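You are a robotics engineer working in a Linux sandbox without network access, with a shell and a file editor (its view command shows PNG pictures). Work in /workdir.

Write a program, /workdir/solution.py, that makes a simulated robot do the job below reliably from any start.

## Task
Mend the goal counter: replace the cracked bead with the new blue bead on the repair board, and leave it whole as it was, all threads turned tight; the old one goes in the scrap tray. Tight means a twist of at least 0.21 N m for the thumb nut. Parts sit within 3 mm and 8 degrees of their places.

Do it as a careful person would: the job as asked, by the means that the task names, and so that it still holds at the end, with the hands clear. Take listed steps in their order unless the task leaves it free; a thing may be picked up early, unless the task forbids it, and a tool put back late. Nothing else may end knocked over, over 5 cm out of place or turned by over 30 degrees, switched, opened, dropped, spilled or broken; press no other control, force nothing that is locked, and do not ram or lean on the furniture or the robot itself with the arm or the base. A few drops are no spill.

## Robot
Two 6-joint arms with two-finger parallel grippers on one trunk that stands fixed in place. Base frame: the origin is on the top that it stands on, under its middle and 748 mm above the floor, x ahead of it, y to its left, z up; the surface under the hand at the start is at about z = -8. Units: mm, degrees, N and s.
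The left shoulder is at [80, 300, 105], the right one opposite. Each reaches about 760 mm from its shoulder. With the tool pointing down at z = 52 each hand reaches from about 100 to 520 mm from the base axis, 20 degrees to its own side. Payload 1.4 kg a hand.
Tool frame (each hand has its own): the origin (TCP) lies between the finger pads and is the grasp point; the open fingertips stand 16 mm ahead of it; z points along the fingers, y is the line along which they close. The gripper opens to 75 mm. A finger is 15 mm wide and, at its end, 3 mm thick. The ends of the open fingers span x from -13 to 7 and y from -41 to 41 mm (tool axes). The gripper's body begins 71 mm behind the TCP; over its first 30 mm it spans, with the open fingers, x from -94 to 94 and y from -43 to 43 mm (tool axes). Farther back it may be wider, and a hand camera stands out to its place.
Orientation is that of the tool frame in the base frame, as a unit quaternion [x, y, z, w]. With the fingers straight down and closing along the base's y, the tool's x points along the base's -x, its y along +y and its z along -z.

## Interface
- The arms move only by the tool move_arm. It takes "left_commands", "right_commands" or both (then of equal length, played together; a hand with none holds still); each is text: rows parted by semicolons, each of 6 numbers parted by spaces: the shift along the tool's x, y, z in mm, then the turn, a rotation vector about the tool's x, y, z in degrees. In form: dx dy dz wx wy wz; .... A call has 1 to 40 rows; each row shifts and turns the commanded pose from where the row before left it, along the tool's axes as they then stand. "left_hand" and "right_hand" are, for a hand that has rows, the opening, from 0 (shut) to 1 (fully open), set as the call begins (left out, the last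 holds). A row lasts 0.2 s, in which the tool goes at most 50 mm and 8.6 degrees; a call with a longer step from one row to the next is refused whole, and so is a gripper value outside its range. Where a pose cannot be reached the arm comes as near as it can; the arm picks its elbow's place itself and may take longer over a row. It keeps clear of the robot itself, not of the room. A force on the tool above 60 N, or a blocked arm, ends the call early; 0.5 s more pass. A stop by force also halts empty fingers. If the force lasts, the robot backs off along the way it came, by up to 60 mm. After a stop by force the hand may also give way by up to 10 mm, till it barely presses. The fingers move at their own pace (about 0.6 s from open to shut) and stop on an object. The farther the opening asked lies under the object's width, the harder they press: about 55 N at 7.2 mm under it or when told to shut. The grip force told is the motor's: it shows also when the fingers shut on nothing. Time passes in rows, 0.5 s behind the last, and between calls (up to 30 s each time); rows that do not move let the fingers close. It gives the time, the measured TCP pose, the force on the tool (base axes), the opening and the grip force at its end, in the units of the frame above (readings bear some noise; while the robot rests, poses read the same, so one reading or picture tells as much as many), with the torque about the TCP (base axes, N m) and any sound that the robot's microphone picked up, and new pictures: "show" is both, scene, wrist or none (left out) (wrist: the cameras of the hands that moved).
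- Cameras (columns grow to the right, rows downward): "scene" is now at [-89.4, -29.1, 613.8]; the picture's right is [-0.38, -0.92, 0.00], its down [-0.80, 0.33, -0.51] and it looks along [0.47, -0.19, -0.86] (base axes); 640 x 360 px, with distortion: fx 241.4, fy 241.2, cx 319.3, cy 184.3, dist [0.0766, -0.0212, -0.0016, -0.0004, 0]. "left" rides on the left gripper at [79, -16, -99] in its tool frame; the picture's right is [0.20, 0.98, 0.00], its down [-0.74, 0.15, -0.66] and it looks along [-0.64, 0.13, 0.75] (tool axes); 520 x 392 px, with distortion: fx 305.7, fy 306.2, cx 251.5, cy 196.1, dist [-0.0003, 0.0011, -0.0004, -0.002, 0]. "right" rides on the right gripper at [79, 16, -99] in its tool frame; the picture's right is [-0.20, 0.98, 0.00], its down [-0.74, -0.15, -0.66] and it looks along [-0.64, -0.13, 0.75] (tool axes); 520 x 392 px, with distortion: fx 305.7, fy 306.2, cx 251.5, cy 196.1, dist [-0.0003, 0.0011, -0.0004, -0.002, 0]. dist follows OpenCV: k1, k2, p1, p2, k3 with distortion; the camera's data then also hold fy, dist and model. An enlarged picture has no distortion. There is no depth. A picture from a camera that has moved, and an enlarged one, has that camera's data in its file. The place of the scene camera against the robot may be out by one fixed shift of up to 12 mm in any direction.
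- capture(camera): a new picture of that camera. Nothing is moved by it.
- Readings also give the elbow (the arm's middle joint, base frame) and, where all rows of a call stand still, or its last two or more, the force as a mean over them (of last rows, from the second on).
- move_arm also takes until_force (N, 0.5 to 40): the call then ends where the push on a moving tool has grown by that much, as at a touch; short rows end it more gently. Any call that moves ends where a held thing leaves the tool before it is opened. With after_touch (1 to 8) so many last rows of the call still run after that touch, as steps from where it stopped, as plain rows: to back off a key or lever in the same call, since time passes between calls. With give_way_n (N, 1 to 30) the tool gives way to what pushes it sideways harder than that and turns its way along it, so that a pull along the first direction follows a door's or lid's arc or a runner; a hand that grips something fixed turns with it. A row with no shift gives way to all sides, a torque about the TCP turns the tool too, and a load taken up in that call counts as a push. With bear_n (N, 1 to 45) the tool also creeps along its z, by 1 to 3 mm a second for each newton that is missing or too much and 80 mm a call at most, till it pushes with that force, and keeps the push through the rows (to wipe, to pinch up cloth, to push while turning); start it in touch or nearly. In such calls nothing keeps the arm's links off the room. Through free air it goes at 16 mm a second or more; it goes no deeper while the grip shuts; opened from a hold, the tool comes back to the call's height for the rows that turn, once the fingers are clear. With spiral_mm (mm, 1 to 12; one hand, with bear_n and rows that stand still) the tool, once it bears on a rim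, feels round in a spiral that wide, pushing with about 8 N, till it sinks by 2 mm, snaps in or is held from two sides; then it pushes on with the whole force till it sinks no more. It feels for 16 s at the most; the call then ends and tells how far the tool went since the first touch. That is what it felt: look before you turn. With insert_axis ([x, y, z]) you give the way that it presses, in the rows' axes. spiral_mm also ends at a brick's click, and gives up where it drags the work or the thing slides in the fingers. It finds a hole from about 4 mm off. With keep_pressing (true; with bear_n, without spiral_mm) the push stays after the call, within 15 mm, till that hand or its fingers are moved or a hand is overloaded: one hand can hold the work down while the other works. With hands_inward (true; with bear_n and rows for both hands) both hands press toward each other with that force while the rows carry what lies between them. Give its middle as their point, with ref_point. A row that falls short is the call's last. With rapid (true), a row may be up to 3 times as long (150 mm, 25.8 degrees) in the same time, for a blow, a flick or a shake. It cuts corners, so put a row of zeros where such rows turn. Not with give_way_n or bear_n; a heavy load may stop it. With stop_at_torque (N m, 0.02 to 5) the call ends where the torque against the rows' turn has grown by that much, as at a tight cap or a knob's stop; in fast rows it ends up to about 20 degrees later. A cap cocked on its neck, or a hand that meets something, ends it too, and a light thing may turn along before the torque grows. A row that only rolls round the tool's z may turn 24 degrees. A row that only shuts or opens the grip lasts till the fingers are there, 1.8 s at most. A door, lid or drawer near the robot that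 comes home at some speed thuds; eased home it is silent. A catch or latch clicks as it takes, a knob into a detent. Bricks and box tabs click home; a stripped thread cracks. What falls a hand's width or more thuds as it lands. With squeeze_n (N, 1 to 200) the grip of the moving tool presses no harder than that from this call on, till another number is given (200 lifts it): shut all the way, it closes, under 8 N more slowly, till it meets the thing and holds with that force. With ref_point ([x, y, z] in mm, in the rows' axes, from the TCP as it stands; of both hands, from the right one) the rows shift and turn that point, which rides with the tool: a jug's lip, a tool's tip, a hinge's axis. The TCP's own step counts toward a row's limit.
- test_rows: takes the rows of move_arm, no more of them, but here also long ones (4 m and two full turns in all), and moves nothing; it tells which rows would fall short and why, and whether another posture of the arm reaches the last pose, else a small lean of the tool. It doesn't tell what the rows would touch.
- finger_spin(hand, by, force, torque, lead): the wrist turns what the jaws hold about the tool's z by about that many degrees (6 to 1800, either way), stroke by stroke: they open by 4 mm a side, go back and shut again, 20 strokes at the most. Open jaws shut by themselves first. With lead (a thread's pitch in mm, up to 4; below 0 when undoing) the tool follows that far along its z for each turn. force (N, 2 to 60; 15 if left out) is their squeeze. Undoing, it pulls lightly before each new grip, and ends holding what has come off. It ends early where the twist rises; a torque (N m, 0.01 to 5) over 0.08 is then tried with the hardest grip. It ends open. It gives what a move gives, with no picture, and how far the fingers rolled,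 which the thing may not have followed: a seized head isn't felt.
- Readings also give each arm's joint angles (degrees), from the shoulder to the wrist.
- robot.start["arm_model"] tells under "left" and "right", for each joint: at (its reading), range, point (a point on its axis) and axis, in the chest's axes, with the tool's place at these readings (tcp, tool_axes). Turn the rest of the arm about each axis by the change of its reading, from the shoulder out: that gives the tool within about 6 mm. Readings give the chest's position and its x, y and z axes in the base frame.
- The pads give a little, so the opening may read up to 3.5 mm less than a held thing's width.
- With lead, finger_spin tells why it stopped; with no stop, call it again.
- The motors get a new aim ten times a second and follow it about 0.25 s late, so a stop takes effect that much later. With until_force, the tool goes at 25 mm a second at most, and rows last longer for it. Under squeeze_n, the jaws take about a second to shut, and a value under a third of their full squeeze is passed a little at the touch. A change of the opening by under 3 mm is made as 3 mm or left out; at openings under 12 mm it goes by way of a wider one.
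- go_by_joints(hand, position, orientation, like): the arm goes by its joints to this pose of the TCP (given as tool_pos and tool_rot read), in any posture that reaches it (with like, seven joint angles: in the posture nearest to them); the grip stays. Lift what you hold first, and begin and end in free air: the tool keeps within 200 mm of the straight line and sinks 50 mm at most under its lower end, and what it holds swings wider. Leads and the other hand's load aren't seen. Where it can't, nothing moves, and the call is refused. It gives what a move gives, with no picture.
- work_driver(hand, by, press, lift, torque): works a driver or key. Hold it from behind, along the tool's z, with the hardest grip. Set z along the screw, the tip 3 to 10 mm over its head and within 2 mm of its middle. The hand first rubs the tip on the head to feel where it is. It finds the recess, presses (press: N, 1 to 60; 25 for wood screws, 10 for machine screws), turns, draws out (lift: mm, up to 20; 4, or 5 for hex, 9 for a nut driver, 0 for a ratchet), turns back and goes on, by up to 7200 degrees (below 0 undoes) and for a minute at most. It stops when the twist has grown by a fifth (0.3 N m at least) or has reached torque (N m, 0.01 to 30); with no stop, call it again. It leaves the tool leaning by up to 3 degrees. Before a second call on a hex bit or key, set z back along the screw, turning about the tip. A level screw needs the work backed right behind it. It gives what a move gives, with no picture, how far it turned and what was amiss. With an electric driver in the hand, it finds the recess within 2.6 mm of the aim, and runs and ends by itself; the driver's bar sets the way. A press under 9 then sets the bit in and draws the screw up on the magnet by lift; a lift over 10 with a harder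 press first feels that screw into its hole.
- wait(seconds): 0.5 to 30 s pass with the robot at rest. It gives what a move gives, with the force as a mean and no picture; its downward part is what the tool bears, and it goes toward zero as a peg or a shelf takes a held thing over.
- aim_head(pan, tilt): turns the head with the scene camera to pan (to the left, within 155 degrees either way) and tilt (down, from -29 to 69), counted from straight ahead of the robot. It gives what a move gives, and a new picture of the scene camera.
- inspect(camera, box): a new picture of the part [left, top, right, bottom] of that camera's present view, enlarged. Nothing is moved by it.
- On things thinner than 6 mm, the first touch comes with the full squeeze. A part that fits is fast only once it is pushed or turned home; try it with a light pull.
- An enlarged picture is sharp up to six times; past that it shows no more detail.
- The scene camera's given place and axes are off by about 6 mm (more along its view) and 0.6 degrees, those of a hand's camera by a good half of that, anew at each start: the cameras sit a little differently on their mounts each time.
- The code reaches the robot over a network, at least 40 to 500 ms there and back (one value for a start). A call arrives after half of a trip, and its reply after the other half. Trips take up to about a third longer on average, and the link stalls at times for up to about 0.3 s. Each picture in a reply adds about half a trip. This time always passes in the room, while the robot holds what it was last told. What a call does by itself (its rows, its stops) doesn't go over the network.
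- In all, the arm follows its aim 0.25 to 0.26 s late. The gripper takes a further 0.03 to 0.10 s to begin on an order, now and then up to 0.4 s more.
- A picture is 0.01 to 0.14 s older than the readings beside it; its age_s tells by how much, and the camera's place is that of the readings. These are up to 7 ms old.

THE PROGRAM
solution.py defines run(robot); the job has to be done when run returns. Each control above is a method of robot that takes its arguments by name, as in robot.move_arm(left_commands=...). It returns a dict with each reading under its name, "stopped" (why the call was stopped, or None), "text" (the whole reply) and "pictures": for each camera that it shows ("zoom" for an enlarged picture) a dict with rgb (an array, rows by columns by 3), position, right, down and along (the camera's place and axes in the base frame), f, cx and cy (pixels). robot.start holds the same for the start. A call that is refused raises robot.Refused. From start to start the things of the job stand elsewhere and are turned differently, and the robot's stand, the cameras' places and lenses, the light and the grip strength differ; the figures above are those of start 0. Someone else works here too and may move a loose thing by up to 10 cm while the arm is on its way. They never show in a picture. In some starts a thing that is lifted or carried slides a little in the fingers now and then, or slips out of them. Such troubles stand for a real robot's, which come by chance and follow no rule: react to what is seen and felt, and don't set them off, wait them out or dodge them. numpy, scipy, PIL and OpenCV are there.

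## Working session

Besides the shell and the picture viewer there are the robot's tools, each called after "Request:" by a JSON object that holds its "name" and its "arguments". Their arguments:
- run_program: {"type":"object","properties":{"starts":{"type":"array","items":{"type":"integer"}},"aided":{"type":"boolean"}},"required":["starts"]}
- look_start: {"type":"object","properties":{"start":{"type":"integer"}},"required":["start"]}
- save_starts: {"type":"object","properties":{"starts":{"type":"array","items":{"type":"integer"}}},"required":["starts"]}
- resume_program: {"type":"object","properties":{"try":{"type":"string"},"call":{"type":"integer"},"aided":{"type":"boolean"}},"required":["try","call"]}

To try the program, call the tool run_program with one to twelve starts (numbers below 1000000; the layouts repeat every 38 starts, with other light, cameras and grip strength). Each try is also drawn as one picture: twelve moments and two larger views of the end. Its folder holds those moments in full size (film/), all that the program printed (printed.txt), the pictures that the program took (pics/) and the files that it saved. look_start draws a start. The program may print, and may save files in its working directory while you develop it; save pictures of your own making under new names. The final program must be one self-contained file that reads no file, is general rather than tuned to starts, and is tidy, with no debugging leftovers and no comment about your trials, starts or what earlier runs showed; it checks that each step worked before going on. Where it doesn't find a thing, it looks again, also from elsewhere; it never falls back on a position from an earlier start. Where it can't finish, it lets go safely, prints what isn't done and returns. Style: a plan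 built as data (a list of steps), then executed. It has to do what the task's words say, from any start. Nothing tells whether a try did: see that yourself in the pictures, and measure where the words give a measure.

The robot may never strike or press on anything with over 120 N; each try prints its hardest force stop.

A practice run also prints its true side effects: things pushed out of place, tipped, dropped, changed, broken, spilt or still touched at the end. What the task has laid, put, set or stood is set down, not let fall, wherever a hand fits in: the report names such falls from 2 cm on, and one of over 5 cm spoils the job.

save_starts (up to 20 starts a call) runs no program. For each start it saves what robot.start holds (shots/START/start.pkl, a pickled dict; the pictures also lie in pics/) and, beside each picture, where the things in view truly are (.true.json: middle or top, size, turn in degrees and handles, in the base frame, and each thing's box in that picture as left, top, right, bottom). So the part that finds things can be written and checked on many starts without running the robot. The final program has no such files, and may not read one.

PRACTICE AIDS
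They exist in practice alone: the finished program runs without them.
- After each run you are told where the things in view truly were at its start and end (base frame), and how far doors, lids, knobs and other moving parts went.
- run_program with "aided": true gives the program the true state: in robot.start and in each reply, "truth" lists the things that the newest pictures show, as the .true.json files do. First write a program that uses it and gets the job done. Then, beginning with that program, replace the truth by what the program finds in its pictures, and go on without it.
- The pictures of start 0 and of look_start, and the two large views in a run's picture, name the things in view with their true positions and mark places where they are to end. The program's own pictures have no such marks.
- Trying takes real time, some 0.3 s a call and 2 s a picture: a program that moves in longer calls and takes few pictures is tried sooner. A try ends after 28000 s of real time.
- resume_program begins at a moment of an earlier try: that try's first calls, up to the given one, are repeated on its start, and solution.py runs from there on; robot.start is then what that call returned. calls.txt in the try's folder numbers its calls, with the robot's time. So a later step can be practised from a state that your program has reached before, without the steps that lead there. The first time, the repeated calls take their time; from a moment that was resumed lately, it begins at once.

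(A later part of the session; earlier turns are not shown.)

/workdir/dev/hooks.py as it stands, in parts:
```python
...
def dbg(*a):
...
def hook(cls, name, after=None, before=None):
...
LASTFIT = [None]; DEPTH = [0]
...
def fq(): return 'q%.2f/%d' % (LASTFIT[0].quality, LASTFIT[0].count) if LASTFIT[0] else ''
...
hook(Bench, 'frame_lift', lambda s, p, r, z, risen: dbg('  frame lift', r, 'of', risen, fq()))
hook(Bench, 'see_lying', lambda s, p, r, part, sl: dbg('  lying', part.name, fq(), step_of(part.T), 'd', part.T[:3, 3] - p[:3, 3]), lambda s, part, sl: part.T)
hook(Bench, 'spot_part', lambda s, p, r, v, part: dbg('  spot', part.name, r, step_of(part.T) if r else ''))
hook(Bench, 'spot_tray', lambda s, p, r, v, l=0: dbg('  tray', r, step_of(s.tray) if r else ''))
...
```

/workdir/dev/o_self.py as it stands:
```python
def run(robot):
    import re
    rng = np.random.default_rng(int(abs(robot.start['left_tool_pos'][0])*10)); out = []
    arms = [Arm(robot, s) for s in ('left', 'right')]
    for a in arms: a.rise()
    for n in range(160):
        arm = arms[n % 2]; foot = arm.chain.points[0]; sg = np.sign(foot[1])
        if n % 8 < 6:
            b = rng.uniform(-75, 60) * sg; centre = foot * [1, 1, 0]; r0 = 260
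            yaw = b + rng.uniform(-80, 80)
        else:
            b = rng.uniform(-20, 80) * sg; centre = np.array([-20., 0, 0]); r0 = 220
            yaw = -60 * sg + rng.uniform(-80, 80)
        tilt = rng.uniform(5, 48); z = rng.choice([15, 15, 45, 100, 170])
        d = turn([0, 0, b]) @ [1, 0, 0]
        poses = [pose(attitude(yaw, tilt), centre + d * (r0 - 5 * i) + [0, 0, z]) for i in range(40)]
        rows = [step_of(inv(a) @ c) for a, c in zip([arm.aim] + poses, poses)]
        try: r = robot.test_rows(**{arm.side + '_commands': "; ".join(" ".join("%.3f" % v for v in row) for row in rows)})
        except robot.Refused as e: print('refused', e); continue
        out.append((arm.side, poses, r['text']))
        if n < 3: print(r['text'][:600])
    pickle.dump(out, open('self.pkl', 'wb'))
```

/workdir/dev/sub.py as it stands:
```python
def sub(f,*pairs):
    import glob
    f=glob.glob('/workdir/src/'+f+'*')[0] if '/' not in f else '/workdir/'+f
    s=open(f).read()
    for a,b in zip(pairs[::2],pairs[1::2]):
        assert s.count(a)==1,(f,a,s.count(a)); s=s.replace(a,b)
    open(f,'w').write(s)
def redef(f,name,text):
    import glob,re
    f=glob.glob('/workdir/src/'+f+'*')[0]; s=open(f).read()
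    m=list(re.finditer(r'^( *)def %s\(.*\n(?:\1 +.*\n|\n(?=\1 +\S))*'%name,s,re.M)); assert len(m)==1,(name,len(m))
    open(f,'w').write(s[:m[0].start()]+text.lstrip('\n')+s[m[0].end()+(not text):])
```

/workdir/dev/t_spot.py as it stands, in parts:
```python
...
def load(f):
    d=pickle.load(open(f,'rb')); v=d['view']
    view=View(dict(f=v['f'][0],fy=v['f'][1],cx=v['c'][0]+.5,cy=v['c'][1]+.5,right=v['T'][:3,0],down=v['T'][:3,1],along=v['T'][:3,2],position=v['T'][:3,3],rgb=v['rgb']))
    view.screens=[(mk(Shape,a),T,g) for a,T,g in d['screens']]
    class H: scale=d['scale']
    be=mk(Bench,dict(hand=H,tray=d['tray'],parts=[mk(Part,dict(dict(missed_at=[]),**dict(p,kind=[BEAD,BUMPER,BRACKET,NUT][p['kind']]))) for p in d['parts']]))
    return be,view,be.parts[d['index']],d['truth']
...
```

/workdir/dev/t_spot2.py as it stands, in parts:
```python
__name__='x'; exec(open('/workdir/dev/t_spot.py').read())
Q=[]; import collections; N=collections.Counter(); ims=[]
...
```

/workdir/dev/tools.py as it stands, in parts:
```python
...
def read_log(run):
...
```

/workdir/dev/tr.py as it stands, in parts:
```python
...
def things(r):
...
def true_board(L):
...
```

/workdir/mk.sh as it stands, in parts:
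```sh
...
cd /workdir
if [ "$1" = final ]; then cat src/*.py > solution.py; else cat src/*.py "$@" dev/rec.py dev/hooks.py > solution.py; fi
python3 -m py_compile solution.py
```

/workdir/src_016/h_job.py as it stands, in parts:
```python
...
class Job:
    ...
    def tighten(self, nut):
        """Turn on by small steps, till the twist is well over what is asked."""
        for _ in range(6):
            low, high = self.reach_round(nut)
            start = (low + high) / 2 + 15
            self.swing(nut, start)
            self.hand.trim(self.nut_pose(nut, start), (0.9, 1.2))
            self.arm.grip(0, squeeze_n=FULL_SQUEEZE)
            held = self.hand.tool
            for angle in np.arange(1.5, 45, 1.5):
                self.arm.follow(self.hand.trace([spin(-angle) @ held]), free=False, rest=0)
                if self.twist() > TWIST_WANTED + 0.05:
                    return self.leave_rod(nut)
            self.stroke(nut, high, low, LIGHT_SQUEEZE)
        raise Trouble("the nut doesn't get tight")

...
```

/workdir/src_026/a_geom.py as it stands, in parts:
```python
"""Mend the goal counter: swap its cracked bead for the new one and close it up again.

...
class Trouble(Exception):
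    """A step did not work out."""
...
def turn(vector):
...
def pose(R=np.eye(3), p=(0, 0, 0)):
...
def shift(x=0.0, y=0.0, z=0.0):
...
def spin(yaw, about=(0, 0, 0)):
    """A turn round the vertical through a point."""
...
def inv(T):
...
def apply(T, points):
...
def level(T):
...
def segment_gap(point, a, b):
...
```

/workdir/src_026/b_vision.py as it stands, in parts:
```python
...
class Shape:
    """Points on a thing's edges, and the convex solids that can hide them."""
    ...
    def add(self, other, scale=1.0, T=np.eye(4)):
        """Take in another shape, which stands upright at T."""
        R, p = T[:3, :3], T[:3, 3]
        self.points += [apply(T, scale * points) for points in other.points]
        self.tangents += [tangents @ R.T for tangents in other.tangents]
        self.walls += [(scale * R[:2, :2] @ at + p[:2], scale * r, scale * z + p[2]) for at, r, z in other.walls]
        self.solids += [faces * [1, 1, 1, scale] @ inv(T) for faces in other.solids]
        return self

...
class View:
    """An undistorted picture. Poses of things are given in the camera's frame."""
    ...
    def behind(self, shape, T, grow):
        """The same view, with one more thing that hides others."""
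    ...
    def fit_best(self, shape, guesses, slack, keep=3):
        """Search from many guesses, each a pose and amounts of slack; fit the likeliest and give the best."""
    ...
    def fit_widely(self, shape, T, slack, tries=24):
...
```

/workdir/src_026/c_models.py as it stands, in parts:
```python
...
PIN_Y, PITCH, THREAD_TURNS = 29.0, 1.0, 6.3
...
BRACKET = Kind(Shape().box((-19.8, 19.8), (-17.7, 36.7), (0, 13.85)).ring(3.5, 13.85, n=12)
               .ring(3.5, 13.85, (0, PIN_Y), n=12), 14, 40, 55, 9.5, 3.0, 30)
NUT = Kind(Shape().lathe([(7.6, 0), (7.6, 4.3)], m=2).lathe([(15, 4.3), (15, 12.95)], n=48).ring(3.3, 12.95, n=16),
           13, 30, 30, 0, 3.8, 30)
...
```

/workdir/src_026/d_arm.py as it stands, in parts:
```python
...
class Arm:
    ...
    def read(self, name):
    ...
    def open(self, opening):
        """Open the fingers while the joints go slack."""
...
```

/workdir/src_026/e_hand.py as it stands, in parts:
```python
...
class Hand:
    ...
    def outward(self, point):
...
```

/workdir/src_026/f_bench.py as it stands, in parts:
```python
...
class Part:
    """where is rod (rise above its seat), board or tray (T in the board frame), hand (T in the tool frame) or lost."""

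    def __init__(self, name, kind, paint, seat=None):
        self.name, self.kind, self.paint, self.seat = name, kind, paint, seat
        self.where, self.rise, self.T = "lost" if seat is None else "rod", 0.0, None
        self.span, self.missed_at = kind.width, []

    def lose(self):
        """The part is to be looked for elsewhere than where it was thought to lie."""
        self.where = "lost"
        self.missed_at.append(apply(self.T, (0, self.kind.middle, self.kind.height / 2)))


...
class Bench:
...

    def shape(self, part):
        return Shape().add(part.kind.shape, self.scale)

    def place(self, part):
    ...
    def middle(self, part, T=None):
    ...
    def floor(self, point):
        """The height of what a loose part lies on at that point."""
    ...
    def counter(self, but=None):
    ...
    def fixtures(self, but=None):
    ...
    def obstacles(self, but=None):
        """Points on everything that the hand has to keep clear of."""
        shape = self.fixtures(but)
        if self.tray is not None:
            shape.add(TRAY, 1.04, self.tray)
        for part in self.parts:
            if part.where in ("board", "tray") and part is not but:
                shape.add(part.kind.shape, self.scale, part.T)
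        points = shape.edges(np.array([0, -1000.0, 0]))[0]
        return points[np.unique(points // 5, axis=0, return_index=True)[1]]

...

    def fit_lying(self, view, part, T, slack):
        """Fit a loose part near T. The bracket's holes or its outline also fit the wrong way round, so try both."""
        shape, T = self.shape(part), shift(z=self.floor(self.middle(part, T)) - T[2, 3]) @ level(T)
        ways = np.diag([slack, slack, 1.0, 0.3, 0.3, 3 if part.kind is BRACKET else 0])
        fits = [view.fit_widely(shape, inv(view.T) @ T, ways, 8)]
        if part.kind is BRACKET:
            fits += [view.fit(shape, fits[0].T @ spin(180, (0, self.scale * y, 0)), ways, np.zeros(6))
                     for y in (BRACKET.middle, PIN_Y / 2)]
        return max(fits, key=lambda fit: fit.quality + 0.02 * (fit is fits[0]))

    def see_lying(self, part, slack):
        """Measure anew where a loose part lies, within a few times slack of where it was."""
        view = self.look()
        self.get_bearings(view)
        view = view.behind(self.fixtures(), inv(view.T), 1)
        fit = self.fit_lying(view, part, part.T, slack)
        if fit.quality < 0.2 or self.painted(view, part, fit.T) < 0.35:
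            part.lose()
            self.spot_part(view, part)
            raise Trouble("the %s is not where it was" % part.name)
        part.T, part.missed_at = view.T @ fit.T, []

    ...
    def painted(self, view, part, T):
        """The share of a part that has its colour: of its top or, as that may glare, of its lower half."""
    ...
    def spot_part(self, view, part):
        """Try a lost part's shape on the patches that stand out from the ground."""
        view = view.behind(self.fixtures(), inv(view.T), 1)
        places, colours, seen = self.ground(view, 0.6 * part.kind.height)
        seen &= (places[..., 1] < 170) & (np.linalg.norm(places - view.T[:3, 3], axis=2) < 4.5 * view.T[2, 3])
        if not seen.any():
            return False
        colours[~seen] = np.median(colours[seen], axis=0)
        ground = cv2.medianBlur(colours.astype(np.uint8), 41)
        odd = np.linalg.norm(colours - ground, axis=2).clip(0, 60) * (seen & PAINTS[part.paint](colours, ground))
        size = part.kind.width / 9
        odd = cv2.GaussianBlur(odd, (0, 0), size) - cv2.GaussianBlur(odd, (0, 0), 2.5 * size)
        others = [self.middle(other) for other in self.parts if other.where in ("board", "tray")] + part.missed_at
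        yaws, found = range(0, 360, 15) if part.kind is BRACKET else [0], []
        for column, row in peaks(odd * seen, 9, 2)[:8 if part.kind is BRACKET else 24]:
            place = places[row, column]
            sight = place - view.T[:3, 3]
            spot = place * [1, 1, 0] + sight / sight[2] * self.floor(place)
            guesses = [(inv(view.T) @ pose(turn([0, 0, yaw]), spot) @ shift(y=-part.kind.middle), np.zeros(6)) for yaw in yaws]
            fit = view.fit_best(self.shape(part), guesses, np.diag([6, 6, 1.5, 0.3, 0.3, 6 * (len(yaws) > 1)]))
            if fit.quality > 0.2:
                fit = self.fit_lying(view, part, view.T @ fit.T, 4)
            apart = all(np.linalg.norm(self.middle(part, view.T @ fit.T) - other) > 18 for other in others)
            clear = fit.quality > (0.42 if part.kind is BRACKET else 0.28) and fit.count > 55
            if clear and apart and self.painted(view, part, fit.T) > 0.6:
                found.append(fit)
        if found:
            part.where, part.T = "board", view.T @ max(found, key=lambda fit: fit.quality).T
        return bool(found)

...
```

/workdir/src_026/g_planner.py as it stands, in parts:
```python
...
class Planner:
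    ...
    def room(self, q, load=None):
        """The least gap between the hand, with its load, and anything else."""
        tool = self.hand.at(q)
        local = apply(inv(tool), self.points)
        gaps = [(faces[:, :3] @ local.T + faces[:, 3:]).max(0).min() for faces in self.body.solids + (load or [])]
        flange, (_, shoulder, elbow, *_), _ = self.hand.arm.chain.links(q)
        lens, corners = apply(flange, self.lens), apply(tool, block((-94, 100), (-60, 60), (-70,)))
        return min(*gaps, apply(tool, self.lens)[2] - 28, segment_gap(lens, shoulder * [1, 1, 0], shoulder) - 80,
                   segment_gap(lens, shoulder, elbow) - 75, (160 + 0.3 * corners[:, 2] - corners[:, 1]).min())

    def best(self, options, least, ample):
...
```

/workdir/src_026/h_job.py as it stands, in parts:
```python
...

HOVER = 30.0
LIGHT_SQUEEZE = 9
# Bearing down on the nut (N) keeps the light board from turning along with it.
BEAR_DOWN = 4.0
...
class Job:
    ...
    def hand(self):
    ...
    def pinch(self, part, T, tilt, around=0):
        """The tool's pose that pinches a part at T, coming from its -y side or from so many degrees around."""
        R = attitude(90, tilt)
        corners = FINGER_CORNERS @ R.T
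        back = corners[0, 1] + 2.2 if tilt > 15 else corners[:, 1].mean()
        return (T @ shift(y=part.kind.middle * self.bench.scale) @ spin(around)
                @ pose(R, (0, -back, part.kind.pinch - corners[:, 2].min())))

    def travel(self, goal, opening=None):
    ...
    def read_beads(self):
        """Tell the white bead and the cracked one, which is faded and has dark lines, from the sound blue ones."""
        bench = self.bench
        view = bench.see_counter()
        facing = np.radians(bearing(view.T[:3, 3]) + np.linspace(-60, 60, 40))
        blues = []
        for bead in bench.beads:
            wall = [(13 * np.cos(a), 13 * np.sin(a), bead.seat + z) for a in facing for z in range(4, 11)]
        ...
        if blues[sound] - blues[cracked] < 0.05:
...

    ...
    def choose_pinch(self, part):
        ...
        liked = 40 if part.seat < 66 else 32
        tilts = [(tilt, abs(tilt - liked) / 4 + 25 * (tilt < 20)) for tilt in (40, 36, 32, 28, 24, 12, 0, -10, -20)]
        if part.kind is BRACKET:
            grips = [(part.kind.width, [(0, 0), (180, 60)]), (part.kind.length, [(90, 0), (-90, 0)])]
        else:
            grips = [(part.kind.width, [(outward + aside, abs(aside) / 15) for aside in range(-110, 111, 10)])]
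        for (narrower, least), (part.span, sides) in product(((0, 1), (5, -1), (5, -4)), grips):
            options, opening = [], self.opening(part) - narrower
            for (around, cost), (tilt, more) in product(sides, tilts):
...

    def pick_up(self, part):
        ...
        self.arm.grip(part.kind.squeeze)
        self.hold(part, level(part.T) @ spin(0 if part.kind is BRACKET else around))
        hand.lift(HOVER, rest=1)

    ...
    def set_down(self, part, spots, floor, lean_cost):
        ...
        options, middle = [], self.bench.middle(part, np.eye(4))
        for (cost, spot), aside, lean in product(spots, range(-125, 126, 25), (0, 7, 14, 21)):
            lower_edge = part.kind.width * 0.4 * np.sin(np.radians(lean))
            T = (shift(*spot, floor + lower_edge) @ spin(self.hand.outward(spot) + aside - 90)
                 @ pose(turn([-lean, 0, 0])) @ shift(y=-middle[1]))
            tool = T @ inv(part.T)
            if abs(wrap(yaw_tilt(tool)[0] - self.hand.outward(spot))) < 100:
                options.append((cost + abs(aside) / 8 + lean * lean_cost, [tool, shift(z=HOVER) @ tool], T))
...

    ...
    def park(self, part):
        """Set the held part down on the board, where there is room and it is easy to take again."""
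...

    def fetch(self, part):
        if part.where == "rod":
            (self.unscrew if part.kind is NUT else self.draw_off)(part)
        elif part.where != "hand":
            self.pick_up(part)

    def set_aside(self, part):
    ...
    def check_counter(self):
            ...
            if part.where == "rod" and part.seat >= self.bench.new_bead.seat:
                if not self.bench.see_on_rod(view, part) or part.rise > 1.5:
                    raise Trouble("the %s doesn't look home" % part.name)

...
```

```bash
cd /workdir && ./dbg.sh 026_start498 0 1800 "not clear" | sed -n '/screw_on/,$p' | grep -v -e twist -e trim -e anchor | cut -c1-135 | sed -n '9,62p'; grep twist runs/026_start498/dbg.txt | awk '{printf "%.2f ", $4}' | tail -c 300
```

```text
365 glide [55.7 -94.3 48.6] y50 t32 miss [-1.6 -1.8 -3.1] F [0 -0.5 -1.4] w 26.30
369 travel [-0.3 -4 188.2] y90 t32 miss [1.1 -1.6 -2.7] w 26.20
370 held thumb nut q0.31/76 d [0.3 -0.3 -2.2 0.8 0 0] at [1.3 -2.2 163.6 0 0.2 -0.5]
370 locate q0.42/284 d [0.3 -0.2 0.1] s0.940 [1.2 -5.8 185.6] y89 t31
371 glide [-0.6 -3.4 176.4] y90 t31 miss [0.5 -0.4 -0.2] F [0.1 -0.7 0] w 26.20
372 held thumb nut q0.33/77 d [-0.2 0.2 -0.1 0.1 -0.1 0] at [0.3 -0.3 154.2 0 -0.2 0.2]
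372 locate q0.39/290 d [0.2 -0.2 0] s0.940 [0.1 -4 176.1] y90 t31
374 glide [-0.4 -3.5 163.5] y90 t31 miss [0.2 -0.2 5.1] F [-0.2 -0.1 3.7] w 26.20
375 wiggle 1.60 miss [-0.9 -1.3 -1.8] F [-2.2 0.1 2]
376 wiggle 2.60 miss [0.5 -2.5 -8.6] F [-1.4 0.5 0]
377 glide [-0.4 -3.5 162.6] y90 t31 miss [-0.1 -2.6 -0.6] F [1 -0.6 1.4] w 26.20
379 locate q0.36/316 d [0 0.1 0] s0.940 [-0.4 -4 162.4] y90 t30
379 on rod thumb nut q0.29/98 rise 5.92 -> 2.77 [0.1 -0.2 0.1 0]
380 glide [0 -4.2 157.3] y90 t30 miss [0.5 0.3 -1.5] F [0 -0.3 -0.2] w 40.10
382 stroke 135->5 got 5.1 w 27.50 f 11.00 M [ 0.01 0.09 0.05] off [0.1 0 -1] rise 2.43
385 stroke 135->5 got 5.2 w 27.10 f 9.10 M [ 0.00 0.02 0.06] off [0.9 0.1 0.5] rise 2.09
386 locate q0.38/405 d [0.1 -0.1 0] s0.940 [-3.1 -0.3 157.1] y6 t30
386 on rod thumb nut q0.29/75 rise 2.09 -> 1.75 [0 0 0 0.1]
389 stroke 135->5 got 4.8 w 26.80 f 12.20 M [ 0.05 -0.08 0.04] off [-0.5 0.5 -1.3] rise 1.41
391 stroke 135->5 got 5.2 w 27.40 f 11.90 M [ 0.03 0.06 0.01] off [0.1 -0.4 -0.4] rise 1.07
393 stroke 135->5 got 4.8 w 27.20 f 12.70 M [ 0.06 0.01 0.04] off [-0.1 0.3 -0.4] rise 0.73
395 stroke 135->5 got 5.0 w 26.90 f 8.40 M [ 0.04 -0.06 0.08] off [-0.2 0.4 0.1] rise 0.39
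396 locate q0.34/424 d [0.3 -0.3 0.1] s0.940 [-4.1 -0.3 155.1] y5 t30
396 on rod thumb nut q0.30/72 rise 0.39 -> 0.40 [0 0.1 0 0.1]
398 stroke 135->5 got 5.1 w 27.40 f 10.90 M [ 0.01 0.05 0.08] off [0.8 -0.1 1] rise 0.06
399 locate q0.35/409 d [0.1 0.2 0.1] s0.940 [-3.3 -0.3 155.6] y5 t30
399 on rod thumb nut q0.28/77 rise 0.06 -> 0.13 [0 0 0 0.1]
399 == tighten thumb nut
401 locate q0.33/413 d [-0.5 0 -0.1] s0.940 [-3.8 -0.6 155.7] y5 t30
401 on rod thumb nut q0.25/102 rise 0.13 -> 0.16 [0 0.1 0 0.1]
402 glide [-4.2 -0.4 154.6] y5 t30 miss [-0.8 -0.2 -0.9] F [0.6 0.5 0.6] w 40.40
410 grip 200 w 26.40 f 52.90
454 locate q0.32/410 d [-0.5 0 -0.1] s0.940 [-3.5 -2.4 152.2] y28 t29
454 on rod thumb nut q0.29/98 rise 0.16 -> 0.07 [0 0 -0.1 0.1]
455 glide [-3.7 -1.9 154.5] y27 t30 miss [-0.6 0.2 -1.4] F [2.2 -0.3 0.7] w 40.30
457 grip 200 w 26.80 f 52.70
501 locate q0.35/420 d [0.5 -0.4 0] s0.940 [-3.6 -3.5 153] y27 t29
501 on rod thumb nut q0.36/98 rise 0.07 -> 0.04 [0 -0.1 0 0]
502 glide [-3.8 -1.9 154.5] y27 t30 miss [-1.4 1 0.2] F [1.3 -0.7 0.6] w 39.80
504 grip 200 w 26.90 f 52.70
548 locate q0.41/429 d [0.1 0.1 -0.1] s0.940 [-3.7 -3.8 152.5] y27 t29
548 on rod thumb nut q0.33/98 rise 0.04 -> -0.31 [0 -0.1 0 0]
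549 glide [-3.7 -1.9 154.1] y27 t30 miss [-1.5 -0.5 -0.5] F [1.1 -0.7 1.6] w 39.90
551 grip 200 w 26.60 f 52.60
595 locate q0.39/416 d [0.1 0.2 -0.1] s0.940 [-4.4 -3.3 153.5] y27 t29
595 on rod thumb nut q0.39/94 rise -0.31 -> -0.64 [0 -0.1 0 0.1]
596 glide [-3.7 -1.9 153.8] y27 t30 miss [0.7 -0.3 1.4] F [1.6 -0.7 0.9] w 40.60
598 grip 200 w 26.20 f 53.70
642 locate q0.41/423 d [0 -0.2 0] s0.940 [-3.5 -3.5 152.2] y28 t29
642 on rod thumb nut q0.31/93 rise -0.64 -> -0.71 [0 -0.1 0 0.1]
643 glide [-3.7 -2 153.7] y28 t30 miss [-0.7 -0.8 -0.1] F [1.4 -0.4 0.6] w 40.10
645 grip 200 w 26.50 f 53.30
689 locate q0.42/435 d [-0.6 0.3 0] s0.940 [-3.7 -4.3 152.3] y28 t29
689 on rod thumb nut q0.32/93 rise -0.71 -> -0.83 [0.1 -0.2 0 0.1]
0.05 0.07 0.07 0.06 0.06 0.06 0.03 0.07 0.08 0.04 0.01 0.08 0.07 0.08 0.04 0.06 0.06 0.05 0.07 0.05 0.07 0.05 0.05 0.09 0.05 0.07 0.06 0.09 0.10 0.08 0.08 0.06 0.08 0.05 0.06 0.06 0.07 0.04 0.07 0.06 0.07 0.08 0.07 0.05 0.06 0.06 0.07 0.12 0.10 0.09 0.15 0.17 0.18 0.23 0.27 0.26 0.31 0.30 0.32 0.37 
```

```bash
cd /workdir && python3 dev/tr.py 026_start498 0 1300 "nut" | awk 'NR%9==0 || /t1[0-9][0-9]/' | head -8;  python3 dev/tr.py 026_start498 0 1300 "nut" | tail -1; ./dbg.sh 026_start498 0 1800 "+(lying|spot|held) thumb|slipped|check_counter|missed" | cut -c1-140; ./dbg.sh 026_start498 1200 1800 "+on rod thumb" | cut -c1-100; cat dev/pic.py | head -20
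```

```text
68 nut [-1, 0, 143] y-154 t1
84 nut [0, 0, 145] y-96 t0
97 nut [0, 0, 147] y-171 t0
105 nut [-137, -3, 6] y-168 t180
115 nut [-138, -1, 7] y-176 t179
116 nut [-138, -4, 33] y-176 t179
117 nut [-138, -3, 34] y-176 t179
119 nut [55, -89, 34] y98 t179
1236 nut [-1, 0, 141] y-11 t180
103 held thumb nut q0.54/72 d [0.9 0.3 -0.4 -1.3 0.2 0] at [1.5 0.9 149.1 -1.7 -0.3 45]
106 !! travel it slipped out of the fingers
108 spot thumb nut [-134.7 -6.1 -0.1 0 0 0]
112 lying thumb nut q0.28/97 [-133.2 -6.1 -0.9 -0.1 0 0] d [1.5 0 -0.9]
121 held thumb nut q0.28/78 d [0.2 0.6 -0.4 -2.3 0.1 0] at [57.8 -92.7 30.8 -2.1 0.7 -40]
125 lying thumb nut q0.26/98 [57.2 -92 -0.6 0 0 -40.1] d [1.3 1.8 1]
285 !! travel it slipped out of the fingers
294 !! draw_off the fingers missed the bumper
313 !! travel it slipped out of the fingers
361 lying thumb nut q0.32/98 [58.4 -91.4 -1 0 0 -40.1] d [1.2 0.6 -0.4]
370 held thumb nut q0.31/76 d [0.3 -0.3 -2.2 0.8 0 0] at [1.3 -2.2 163.6 0 0.2 -0.5]
372 held thumb nut q0.33/77 d [-0.2 0.2 -0.1 0.1 -0.1 0] at [0.3 -0.3 154.2 0 -0.2 0.2]
1236 == check_counter
1243 on rod thumb nut q0.27/94 rise -3.72 -> -3.64 [0.2 0 -0.1 0]
"""pic.py scale cols run:call ...: montage of raw pictures to /tmp/m.png"""
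import sys; sys.path.insert(0,'/workdir/dev')
from tr import *
fs=[]
for a in sys.argv[3:]:
    r,i=a.split(':'); L=read_log('runs/'+r)
    for j in i.split(','): fs+=[p['file'] for p in L[int(j)][2]['pictures'].values()]
mont(fs,'/tmp/m.png',int(sys.argv[2]),float(sys.argv[1]))Exception ignored on flushing sys.stdout:
BrokenPipeError: [Errno 32] Broken pipe
```

```bash
cd /workdir && python3 dev/pic.py 0.8 4 026_start498:108,112,370,1243 2>&1 | tail -1; ./dbg.sh 026_start498 102 108 | cut -c1-150; cat > /tmp/t.py <<'EOF'
import sys; sys.path.insert(0,'/workdir/dev')
from tr import *
for r in sorted(glob.glob('runs/0[12]*')):
    if not os.path.exists(r+'/dbg.txt') or int(r[5:8])<17: continue
    lines=open(r+'/dbg.txt').read().split('\n'); L=None; cur=''
    for l in lines:
        if '==' in l and 'regroup' not in l: cur=l.split('==')[1]
        if 'slipped' in l and 'stroke' not in l:
            i=int(l[1:].split()[0]); L=L or read_log(r)
            try: B,yaw=true_board(L)
            except Exception: continue
            key=cur.split()[-1]; key={'white bead':'white','cracked bead':'cracked'}.get(' '.join(cur.split()[-2:]),key)
            before=[x for j in range(i-12,i-1) for x in things(L[j][2]) if key in x['name']]
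            new=[(apply(inv(B),x['centre']).round().tolist(),x['tilt']) for j in range(i,min(i+25,len(L))) for x in things(L[j][2]) if key in x['name'] and np.hypot(*apply(inv(B),x['centre'])[:2])>12 and all(np.linalg.norm(np.subtract(x['centre'],b['centre']))>5 for b in before)]
            side='left' if 'left' in str(L[i][1]) else 'right'
            print(r[5:],i,cur,l.split('!!')[1].split()[0],apply(inv(B),L[i][2][side+'_tool_pos']).round(),new[:1])
EOF
python3 /tmp/t.py
```

```text
102 glide [4.9 -3.5 170.8] y135 t29 miss [1.1 0.2 -0.8] F [-1.6 0.3 -1.6] w 26.30
103 held thumb nut q0.54/72 d [0.9 0.3 -0.4 -1.3 0.2 0] at [1.5 0.9 149.1 -1.7 -0.3 45]
103 frame lift 0.22 of 9.18 q0.52/339
104 glide [4.9 -3.5 190.1] y135 t29 miss [1.1 0.8 -1.6] F [-0.5 0.6 -2.3] w 26.30
104 == park thumb nut
105 ## heard: thud | stopped in row 9 (left hand): the held thing left the tool; the commanded pose is now the measured one
106 == regroup
107 == pick_up thumb nut
108 spot thumb nut [-134.7 -6.1 -0.1 0 0 0]
019_start9 136  park white bead travel [ 168.00   69.00   61.00] [([167.0, 70.0, 7.0], 0)]
020_start15 183  pick_up new bead travel [-29.00 -50.00 210.00] [([-51.0, -78.0, 7.0], 0)]
020_start16 78  park thumb nut travel [-157.00   45.00  184.00] [([-114.0, 26.0, 7.0], 0)]
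020_start20 99  park thumb nut travel [ 94.00  40.00  52.00] [([88.0, 27.0, 7.0], 0)]
023_start23 432  tighten thumb nut tighten [ -1.00 -19.00 169.00] []
023_start30 271  pick_up new bead travel [-81.00  15.00 194.00] [([-131.0, 39.0, 7.0], 0)]
025_start33 242  pick_up blue bead travel [-84.00 -27.00 199.00] [([-107.0, -27.0, 6.0], 0)]
025_start35 143  park bumper travel [-131.00  -43.00   49.00] [([-137.0, -47.0, 4.0], 0)]
025_start35 321  pick_up end bracket travel [108.00 -16.00 202.00] [([123.0, 8.0, 6.0], 0)]
026_start498 106  park thumb nut travel [-119.00   33.00  169.00] [([-137.0, -3.0, 6.0], 180)]
026_start498 285  pick_up bumper travel [  2.00  -6.00 186.00] [([-64.0, 26.0, 4.0], 0)]
026_start498 313  pick_up bumper travel [-49.00   3.00 183.00] []
026_start507 351  pick_up bumper travel [ -1.00  -3.00 205.00] [([-72.0, -21.0, 5.0], 180)]
```

View /tmp/m.png

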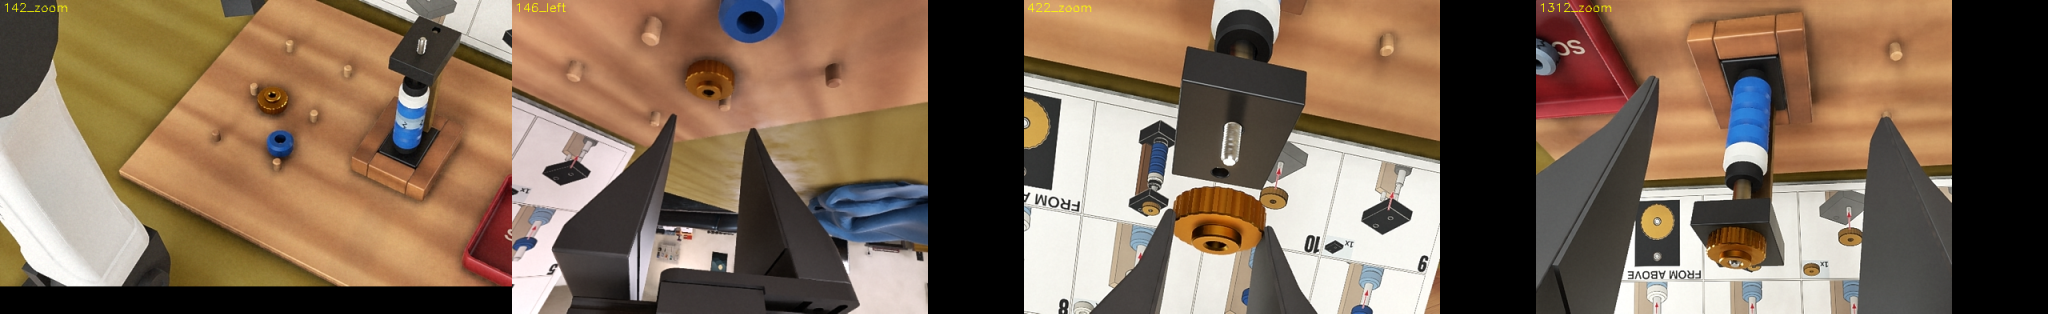

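```bash
cd /workdir && cat > /tmp/e.py <<'EOF'
exec(open('dev/sub.py').read())
sub('b','''        """Take in another shape, which stands upright at T."""''','''        """Take in another shape, which lies at T."""''',
'''        self.walls += [(scale * R[:2, :2] @ at + p[:2], scale * r, scale * z + p[2]) for at, r, z in other.walls]
''','''        self.walls += [(scale * R[:2, :2] @ at + p[:2], scale * r, scale * R[2, 2] * z + p[2])
                       for at, r, z in other.walls if abs(R[2, 2]) > 0.9]
''')
sub('f','''    """where is rod (rise above its seat), board or tray (T in the board frame), hand (T in the tool frame) or lost."""
''','''    """A part of the counter.

    where is rod (rise above its seat), board or tray (T in the board frame), hand (T in the tool frame) or lost.
    tipped is how it lies at T: 0 the right way up, 90 on its rim, 180 upside down.
    """
''','self.span, self.missed_at = kind.width, []','self.tipped, self.span, self.missed_at = 0, kind.width, []',
'''    def shape(self, part):
        return Shape().add(part.kind.shape, self.scale)
''','''    def lie(self, part, tipped):
        """The pose of a tipped part over the spot where it lies."""
        half = self.scale * part.kind.height / 2
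        centre = self.scale * part.kind.width / 2 if tipped == 90 else half
        return pose(turn([tipped, 0, 0]), (0, 0, centre)) @ shift(z=-half)

    def shape(self, part, tipped=None):
        return Shape().add(part.kind.shape, self.scale, self.lie(part, part.tipped if tipped is None else tipped))
''','shape.add(part.kind.shape, self.scale, part.T)\n        points','shape.add(self.shape(part), T=part.T)\n        points',
'''        fit = self.fit_lying(view, part, part.T, slack)
''','''        fit, tipped = self.fit_lying(view, part, part.T, slack)
''','part.T, part.missed_at = view.T @ fit.T, []','part.T, part.tipped, part.missed_at = view.T @ fit.T, tipped, []',
'''            fit = view.fit_best(self.shape(part), guesses, np.diag([6, 6, 1.5, 0.3, 0.3, 6 * (len(yaws) > 1)]))
            if fit.quality > 0.2:
                fit = self.fit_lying(view, part, view.T @ fit.T, 4)
''','''            fit = view.fit_best(self.shape(part, 0), guesses, np.diag([6, 6, 1.5, 0.3, 0.3, 6 * (len(yaws) > 1)]))
            if fit.quality < 0.1 or self.painted(view, part, fit.T) < 0.35:
                continue
            fit, tipped = self.fit_lying(view, part, view.T @ fit.T, 5)
''','found.append(fit)','found.append((fit, tipped))','''            part.where, part.T = "board", view.T @ max(found, key=lambda fit: fit.quality).T
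''','''            fit, part.tipped = max(found, key=lambda item: item[0].quality)
            part.where, part.T = "board", view.T @ fit.T
''')
redef('f','fit_lying','''
    def fit_lying(self, view, part, T, slack):
        """Fit a loose part near T in each way that it may lie; gives the best fit, and how that is tipped."""
        T = inv(view.T) @ shift(z=self.floor(self.middle(part, T)) - T[2, 3]) @ level(T)
        sliding, turning = (np.diag([slack, slack, 1.0, 0.3, 0.3, yaw]) for yaw in (0, 4))
        first = view.fit_widely(self.shape(part, 0), T, turning if part.kind is BRACKET else sliding, 8)
        if part.kind is BRACKET:
            others = [(0, turning, [first.T @ spin(180, (0, self.scale * y, 0)) for y in (BRACKET.middle, PIN_Y / 2)])]
        else:
            others = [(90, turning, [T @ spin(yaw) for yaw in range(0, 360, 15)])]
        if part.kind is NUT:
            others.append((180, sliding, [T, first.T]))
        fits = [(view.fit_best(self.shape(part, tipped), [(guess, np.zeros(6)) for guess in guesses], ways), tipped)
                for tipped, ways, guesses in others]
        return max([(first, 0), *fits], key=lambda item: item[0].quality + 0.03 * (item[0] is first))
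''')
sub('g','''        return min(*gaps, apply(tool, self.lens)[2] - 28, segment_gap(lens, shoulder * [1, 1, 0], shoulder) - 80,
                   segment_gap(lens, shoulder, elbow) - 75, (160 + 0.3 * corners[:, 2] - corners[:, 1]).min())
''','''        to_board = min(apply(tool, self.lens)[2] - 28, *corners[:2, 2])
        to_arm = min(segment_gap(lens, shoulder * [1, 1, 0], shoulder) - 80, segment_gap(lens, shoulder, elbow) - 75)
        to_leaflet = (160 + 0.3 * corners[:, 2] - corners[:, 1]).min()
        return min(*gaps, to_board, to_arm, to_leaflet)
''')
sub('h','''        return (T @ shift(y=part.kind.middle * self.bench.scale) @ spin(around)
                @ pose(R, (0, -back, part.kind.pinch - corners[:, 2].min())))
''','''        height = {0: part.kind.pinch, 90: part.kind.width / 2 * self.bench.scale - 6, 180: 1.8}[part.tipped]
        return (T @ shift(y=part.kind.middle * self.bench.scale) @ spin(around)
                @ pose(R, (0, -back, height - corners[:, 2].min())))
''','''        tilts = [(tilt, abs(tilt - liked) / 4 + 25 * (tilt < 20)) for tilt in (40, 36, 32, 28, 24, 12, 0, -10, -20)]
        if part.kind is BRACKET:
''','''        tilts = [(tilt, abs(tilt - liked) / 4 + 25 * (tilt < 20)) for tilt in (40, 36, 32, 28, 24, 12, 0, -10, -20)]
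        if part.tipped:
            tilts.append((TIPPING_TILT, -30))
        if part.tipped == 90:
            grips = [(part.kind.width, [(0, 0), (180, 60)])]
        elif part.kind is BRACKET:
''','spin(0 if part.kind is BRACKET else around))','spin(0 if part.kind is BRACKET or part.tipped == 90 else around))',
'''        for (cost, spot), aside, lean in product(spots, range(-125, 126, 25), (0, 7, 14, 21)):
''','''        upward = np.sign(inv(part.T)[1, 2] + 0.2)
        for (cost, spot), aside, lean in product(spots, range(-125, 126, 25), (0, 6) if part.tipped else (0, 7, 14, 21)):
''','turn([-lean, 0, 0])','turn([-upward * lean, 0, 0])','- self.hand.outward(spot))) < 100:','- self.hand.outward(spot))) < 105:',
'''        elif part.where != "hand":
            self.pick_up(part)
''','''        for _ in range(6):
            if part.where != "hand":
                self.pick_up(part)
            if not part.tipped:
                return
            self.tip_over(part)
        raise Trouble("the %s doesn't come to lie the right way up" % part.name)
''','''    def fetch(self, part):
''','''    def tip_over(self, part):
        """Set a tipped part down a quarter turn nearer to upright, or else where a better grip can be had."""
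        if inv(part.T)[1, 2] > np.sin(np.radians(TIPPING_TILT - 5)):
            part.T = part.T @ self.bench.lie(part, part.tipped) @ inv(self.bench.lie(part, part.tipped - 90))
            part.tipped -= 90
        self.park(part)

    def fetch(self, part):
        """Get a part into the hand, the right way up."""
''','HOVER = 30.0\n','HOVER = 30.0\nTIPPING_TILT = 44\n','or part.rise > 1.5:\n                    raise Trouble("the %s doesn\'t look','or abs(part.rise) > 1.5:\n                    raise Trouble("the %s doesn\'t look')
sub('dev/hooks.py',"dbg('  lying', part.name, fq(),","dbg('  lying', part.name, 'tip%d' % part.tipped, fq(),","dbg('  spot', part.name, r,","dbg('  spot', part.name, r, 'tip%d' % part.tipped,")
open('dev/hooks.py','a').write("hook(Bench, 'fit_lying', lambda s, p, r, *a: LASTFIT.__setitem__(0, r[0]))\n")
sub('dev/t_spot.py','dict(missed_at=[])','dict(missed_at=[],tipped=0)')
EOF
python3 /tmp/e.py; (python3 dev/grab2.py 026_start498 | tail -1) ; cat > /tmp/t.py <<'EOF'
__name__='x'; exec(open('/workdir/dev/t_spot.py').read())
Q=[]; F=[]; _fb=View.fit_best
def fb(*a,**k): r=_fb(*a,**k); F.append(r.quality); return r
View.fit_best=fb
for f in sorted(glob.glob('/workdir/spots2/*.pkl')):
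    be,view,part,truth=load(f)
    if part.where=='lost':
        if '498' in f: t=time.time(); print(f[-12:],part.name,be.spot_part(view,part),part.tipped,time.time()-t)
        continue
    F.clear(); v=view.behind(be.fixtures(),inv(view.T),1); ft,tip=be.fit_lying(v,part,shift(2,-2)@part.T,4)
    if tip or F[0]-max(F[1:])<0.06: print(os.path.basename(f),part.name,tip,np.array(F))
    else: Q.append((part.name,F[0]-max(F[1:])))
for n in sorted({q[0] for q in Q}): print(n,np.percentile([q[1] for q in Q if q[0]==n],[0,10,50]))
EOF
python3 /tmp/t.py
```

```text
The counter is mended.
023_start18_304.pkl bumper 0 [ 0.35  0.33]
023_start23_285.pkl bumper 0 [ 0.38  0.32]
023_start25_331.pkl bumper 0 [ 0.40  0.35]
023_start26_183.pkl end bracket 0 [ 0.56  0.53]
023_start26_404.pkl end bracket 0 [ 0.61  0.56]
023_start27_221.pkl end bracket 0 [ 0.61  0.56]
023_start27_431.pkl end bracket 0 [ 0.60  0.55]
023_start30_190.pkl bumper 0 [ 0.35  0.34]
023_start30_392.pkl end bracket 0 [ 0.48  0.43]
023_start32_285.pkl bumper 90 [ 0.34  0.37]
023_start32_303.pkl end bracket 0 [ 0.63  0.58]
t498_108.pkl thumb nut True 0 2.8861658573150635
026_start498_112.pkl thumb nut 180 [ 0.26  0.14  0.41]
026_start498_125.pkl thumb nut 180 [ 0.30  0.14  0.36]
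026_start498_280.pkl bumper 0 [ 0.36  0.34]
t498_297.pkl bumper False 0 0.5854501724243164
t498_298.pkl bumper True 90 2.3593509197235107
t498_301.pkl bumper True 0 1.3689594268798828
026_start498_304.pkl bumper 0 [ 0.30  0.30]
t498_315.pkl bumper True 0 1.586982011795044
026_start498_318.pkl bumper 0 [ 0.33  0.34]
rt498_33.pkl new bead True 0 0.48174452781677246
026_start498_361.pkl thumb nut 180 [ 0.32  0.18  0.39]
blue bead [ 0.20  0.22  0.31]
bumper [ 0.06  0.08  0.12]
cracked bead [ 0.20  0.23  0.24]
end bracket [ 0.07  0.07  0.11]
new bead [ 0.19  0.21  0.28]
thumb nut [ 0.16  0.18  0.23]
white bead [ 0.27  0.29  0.35]
```

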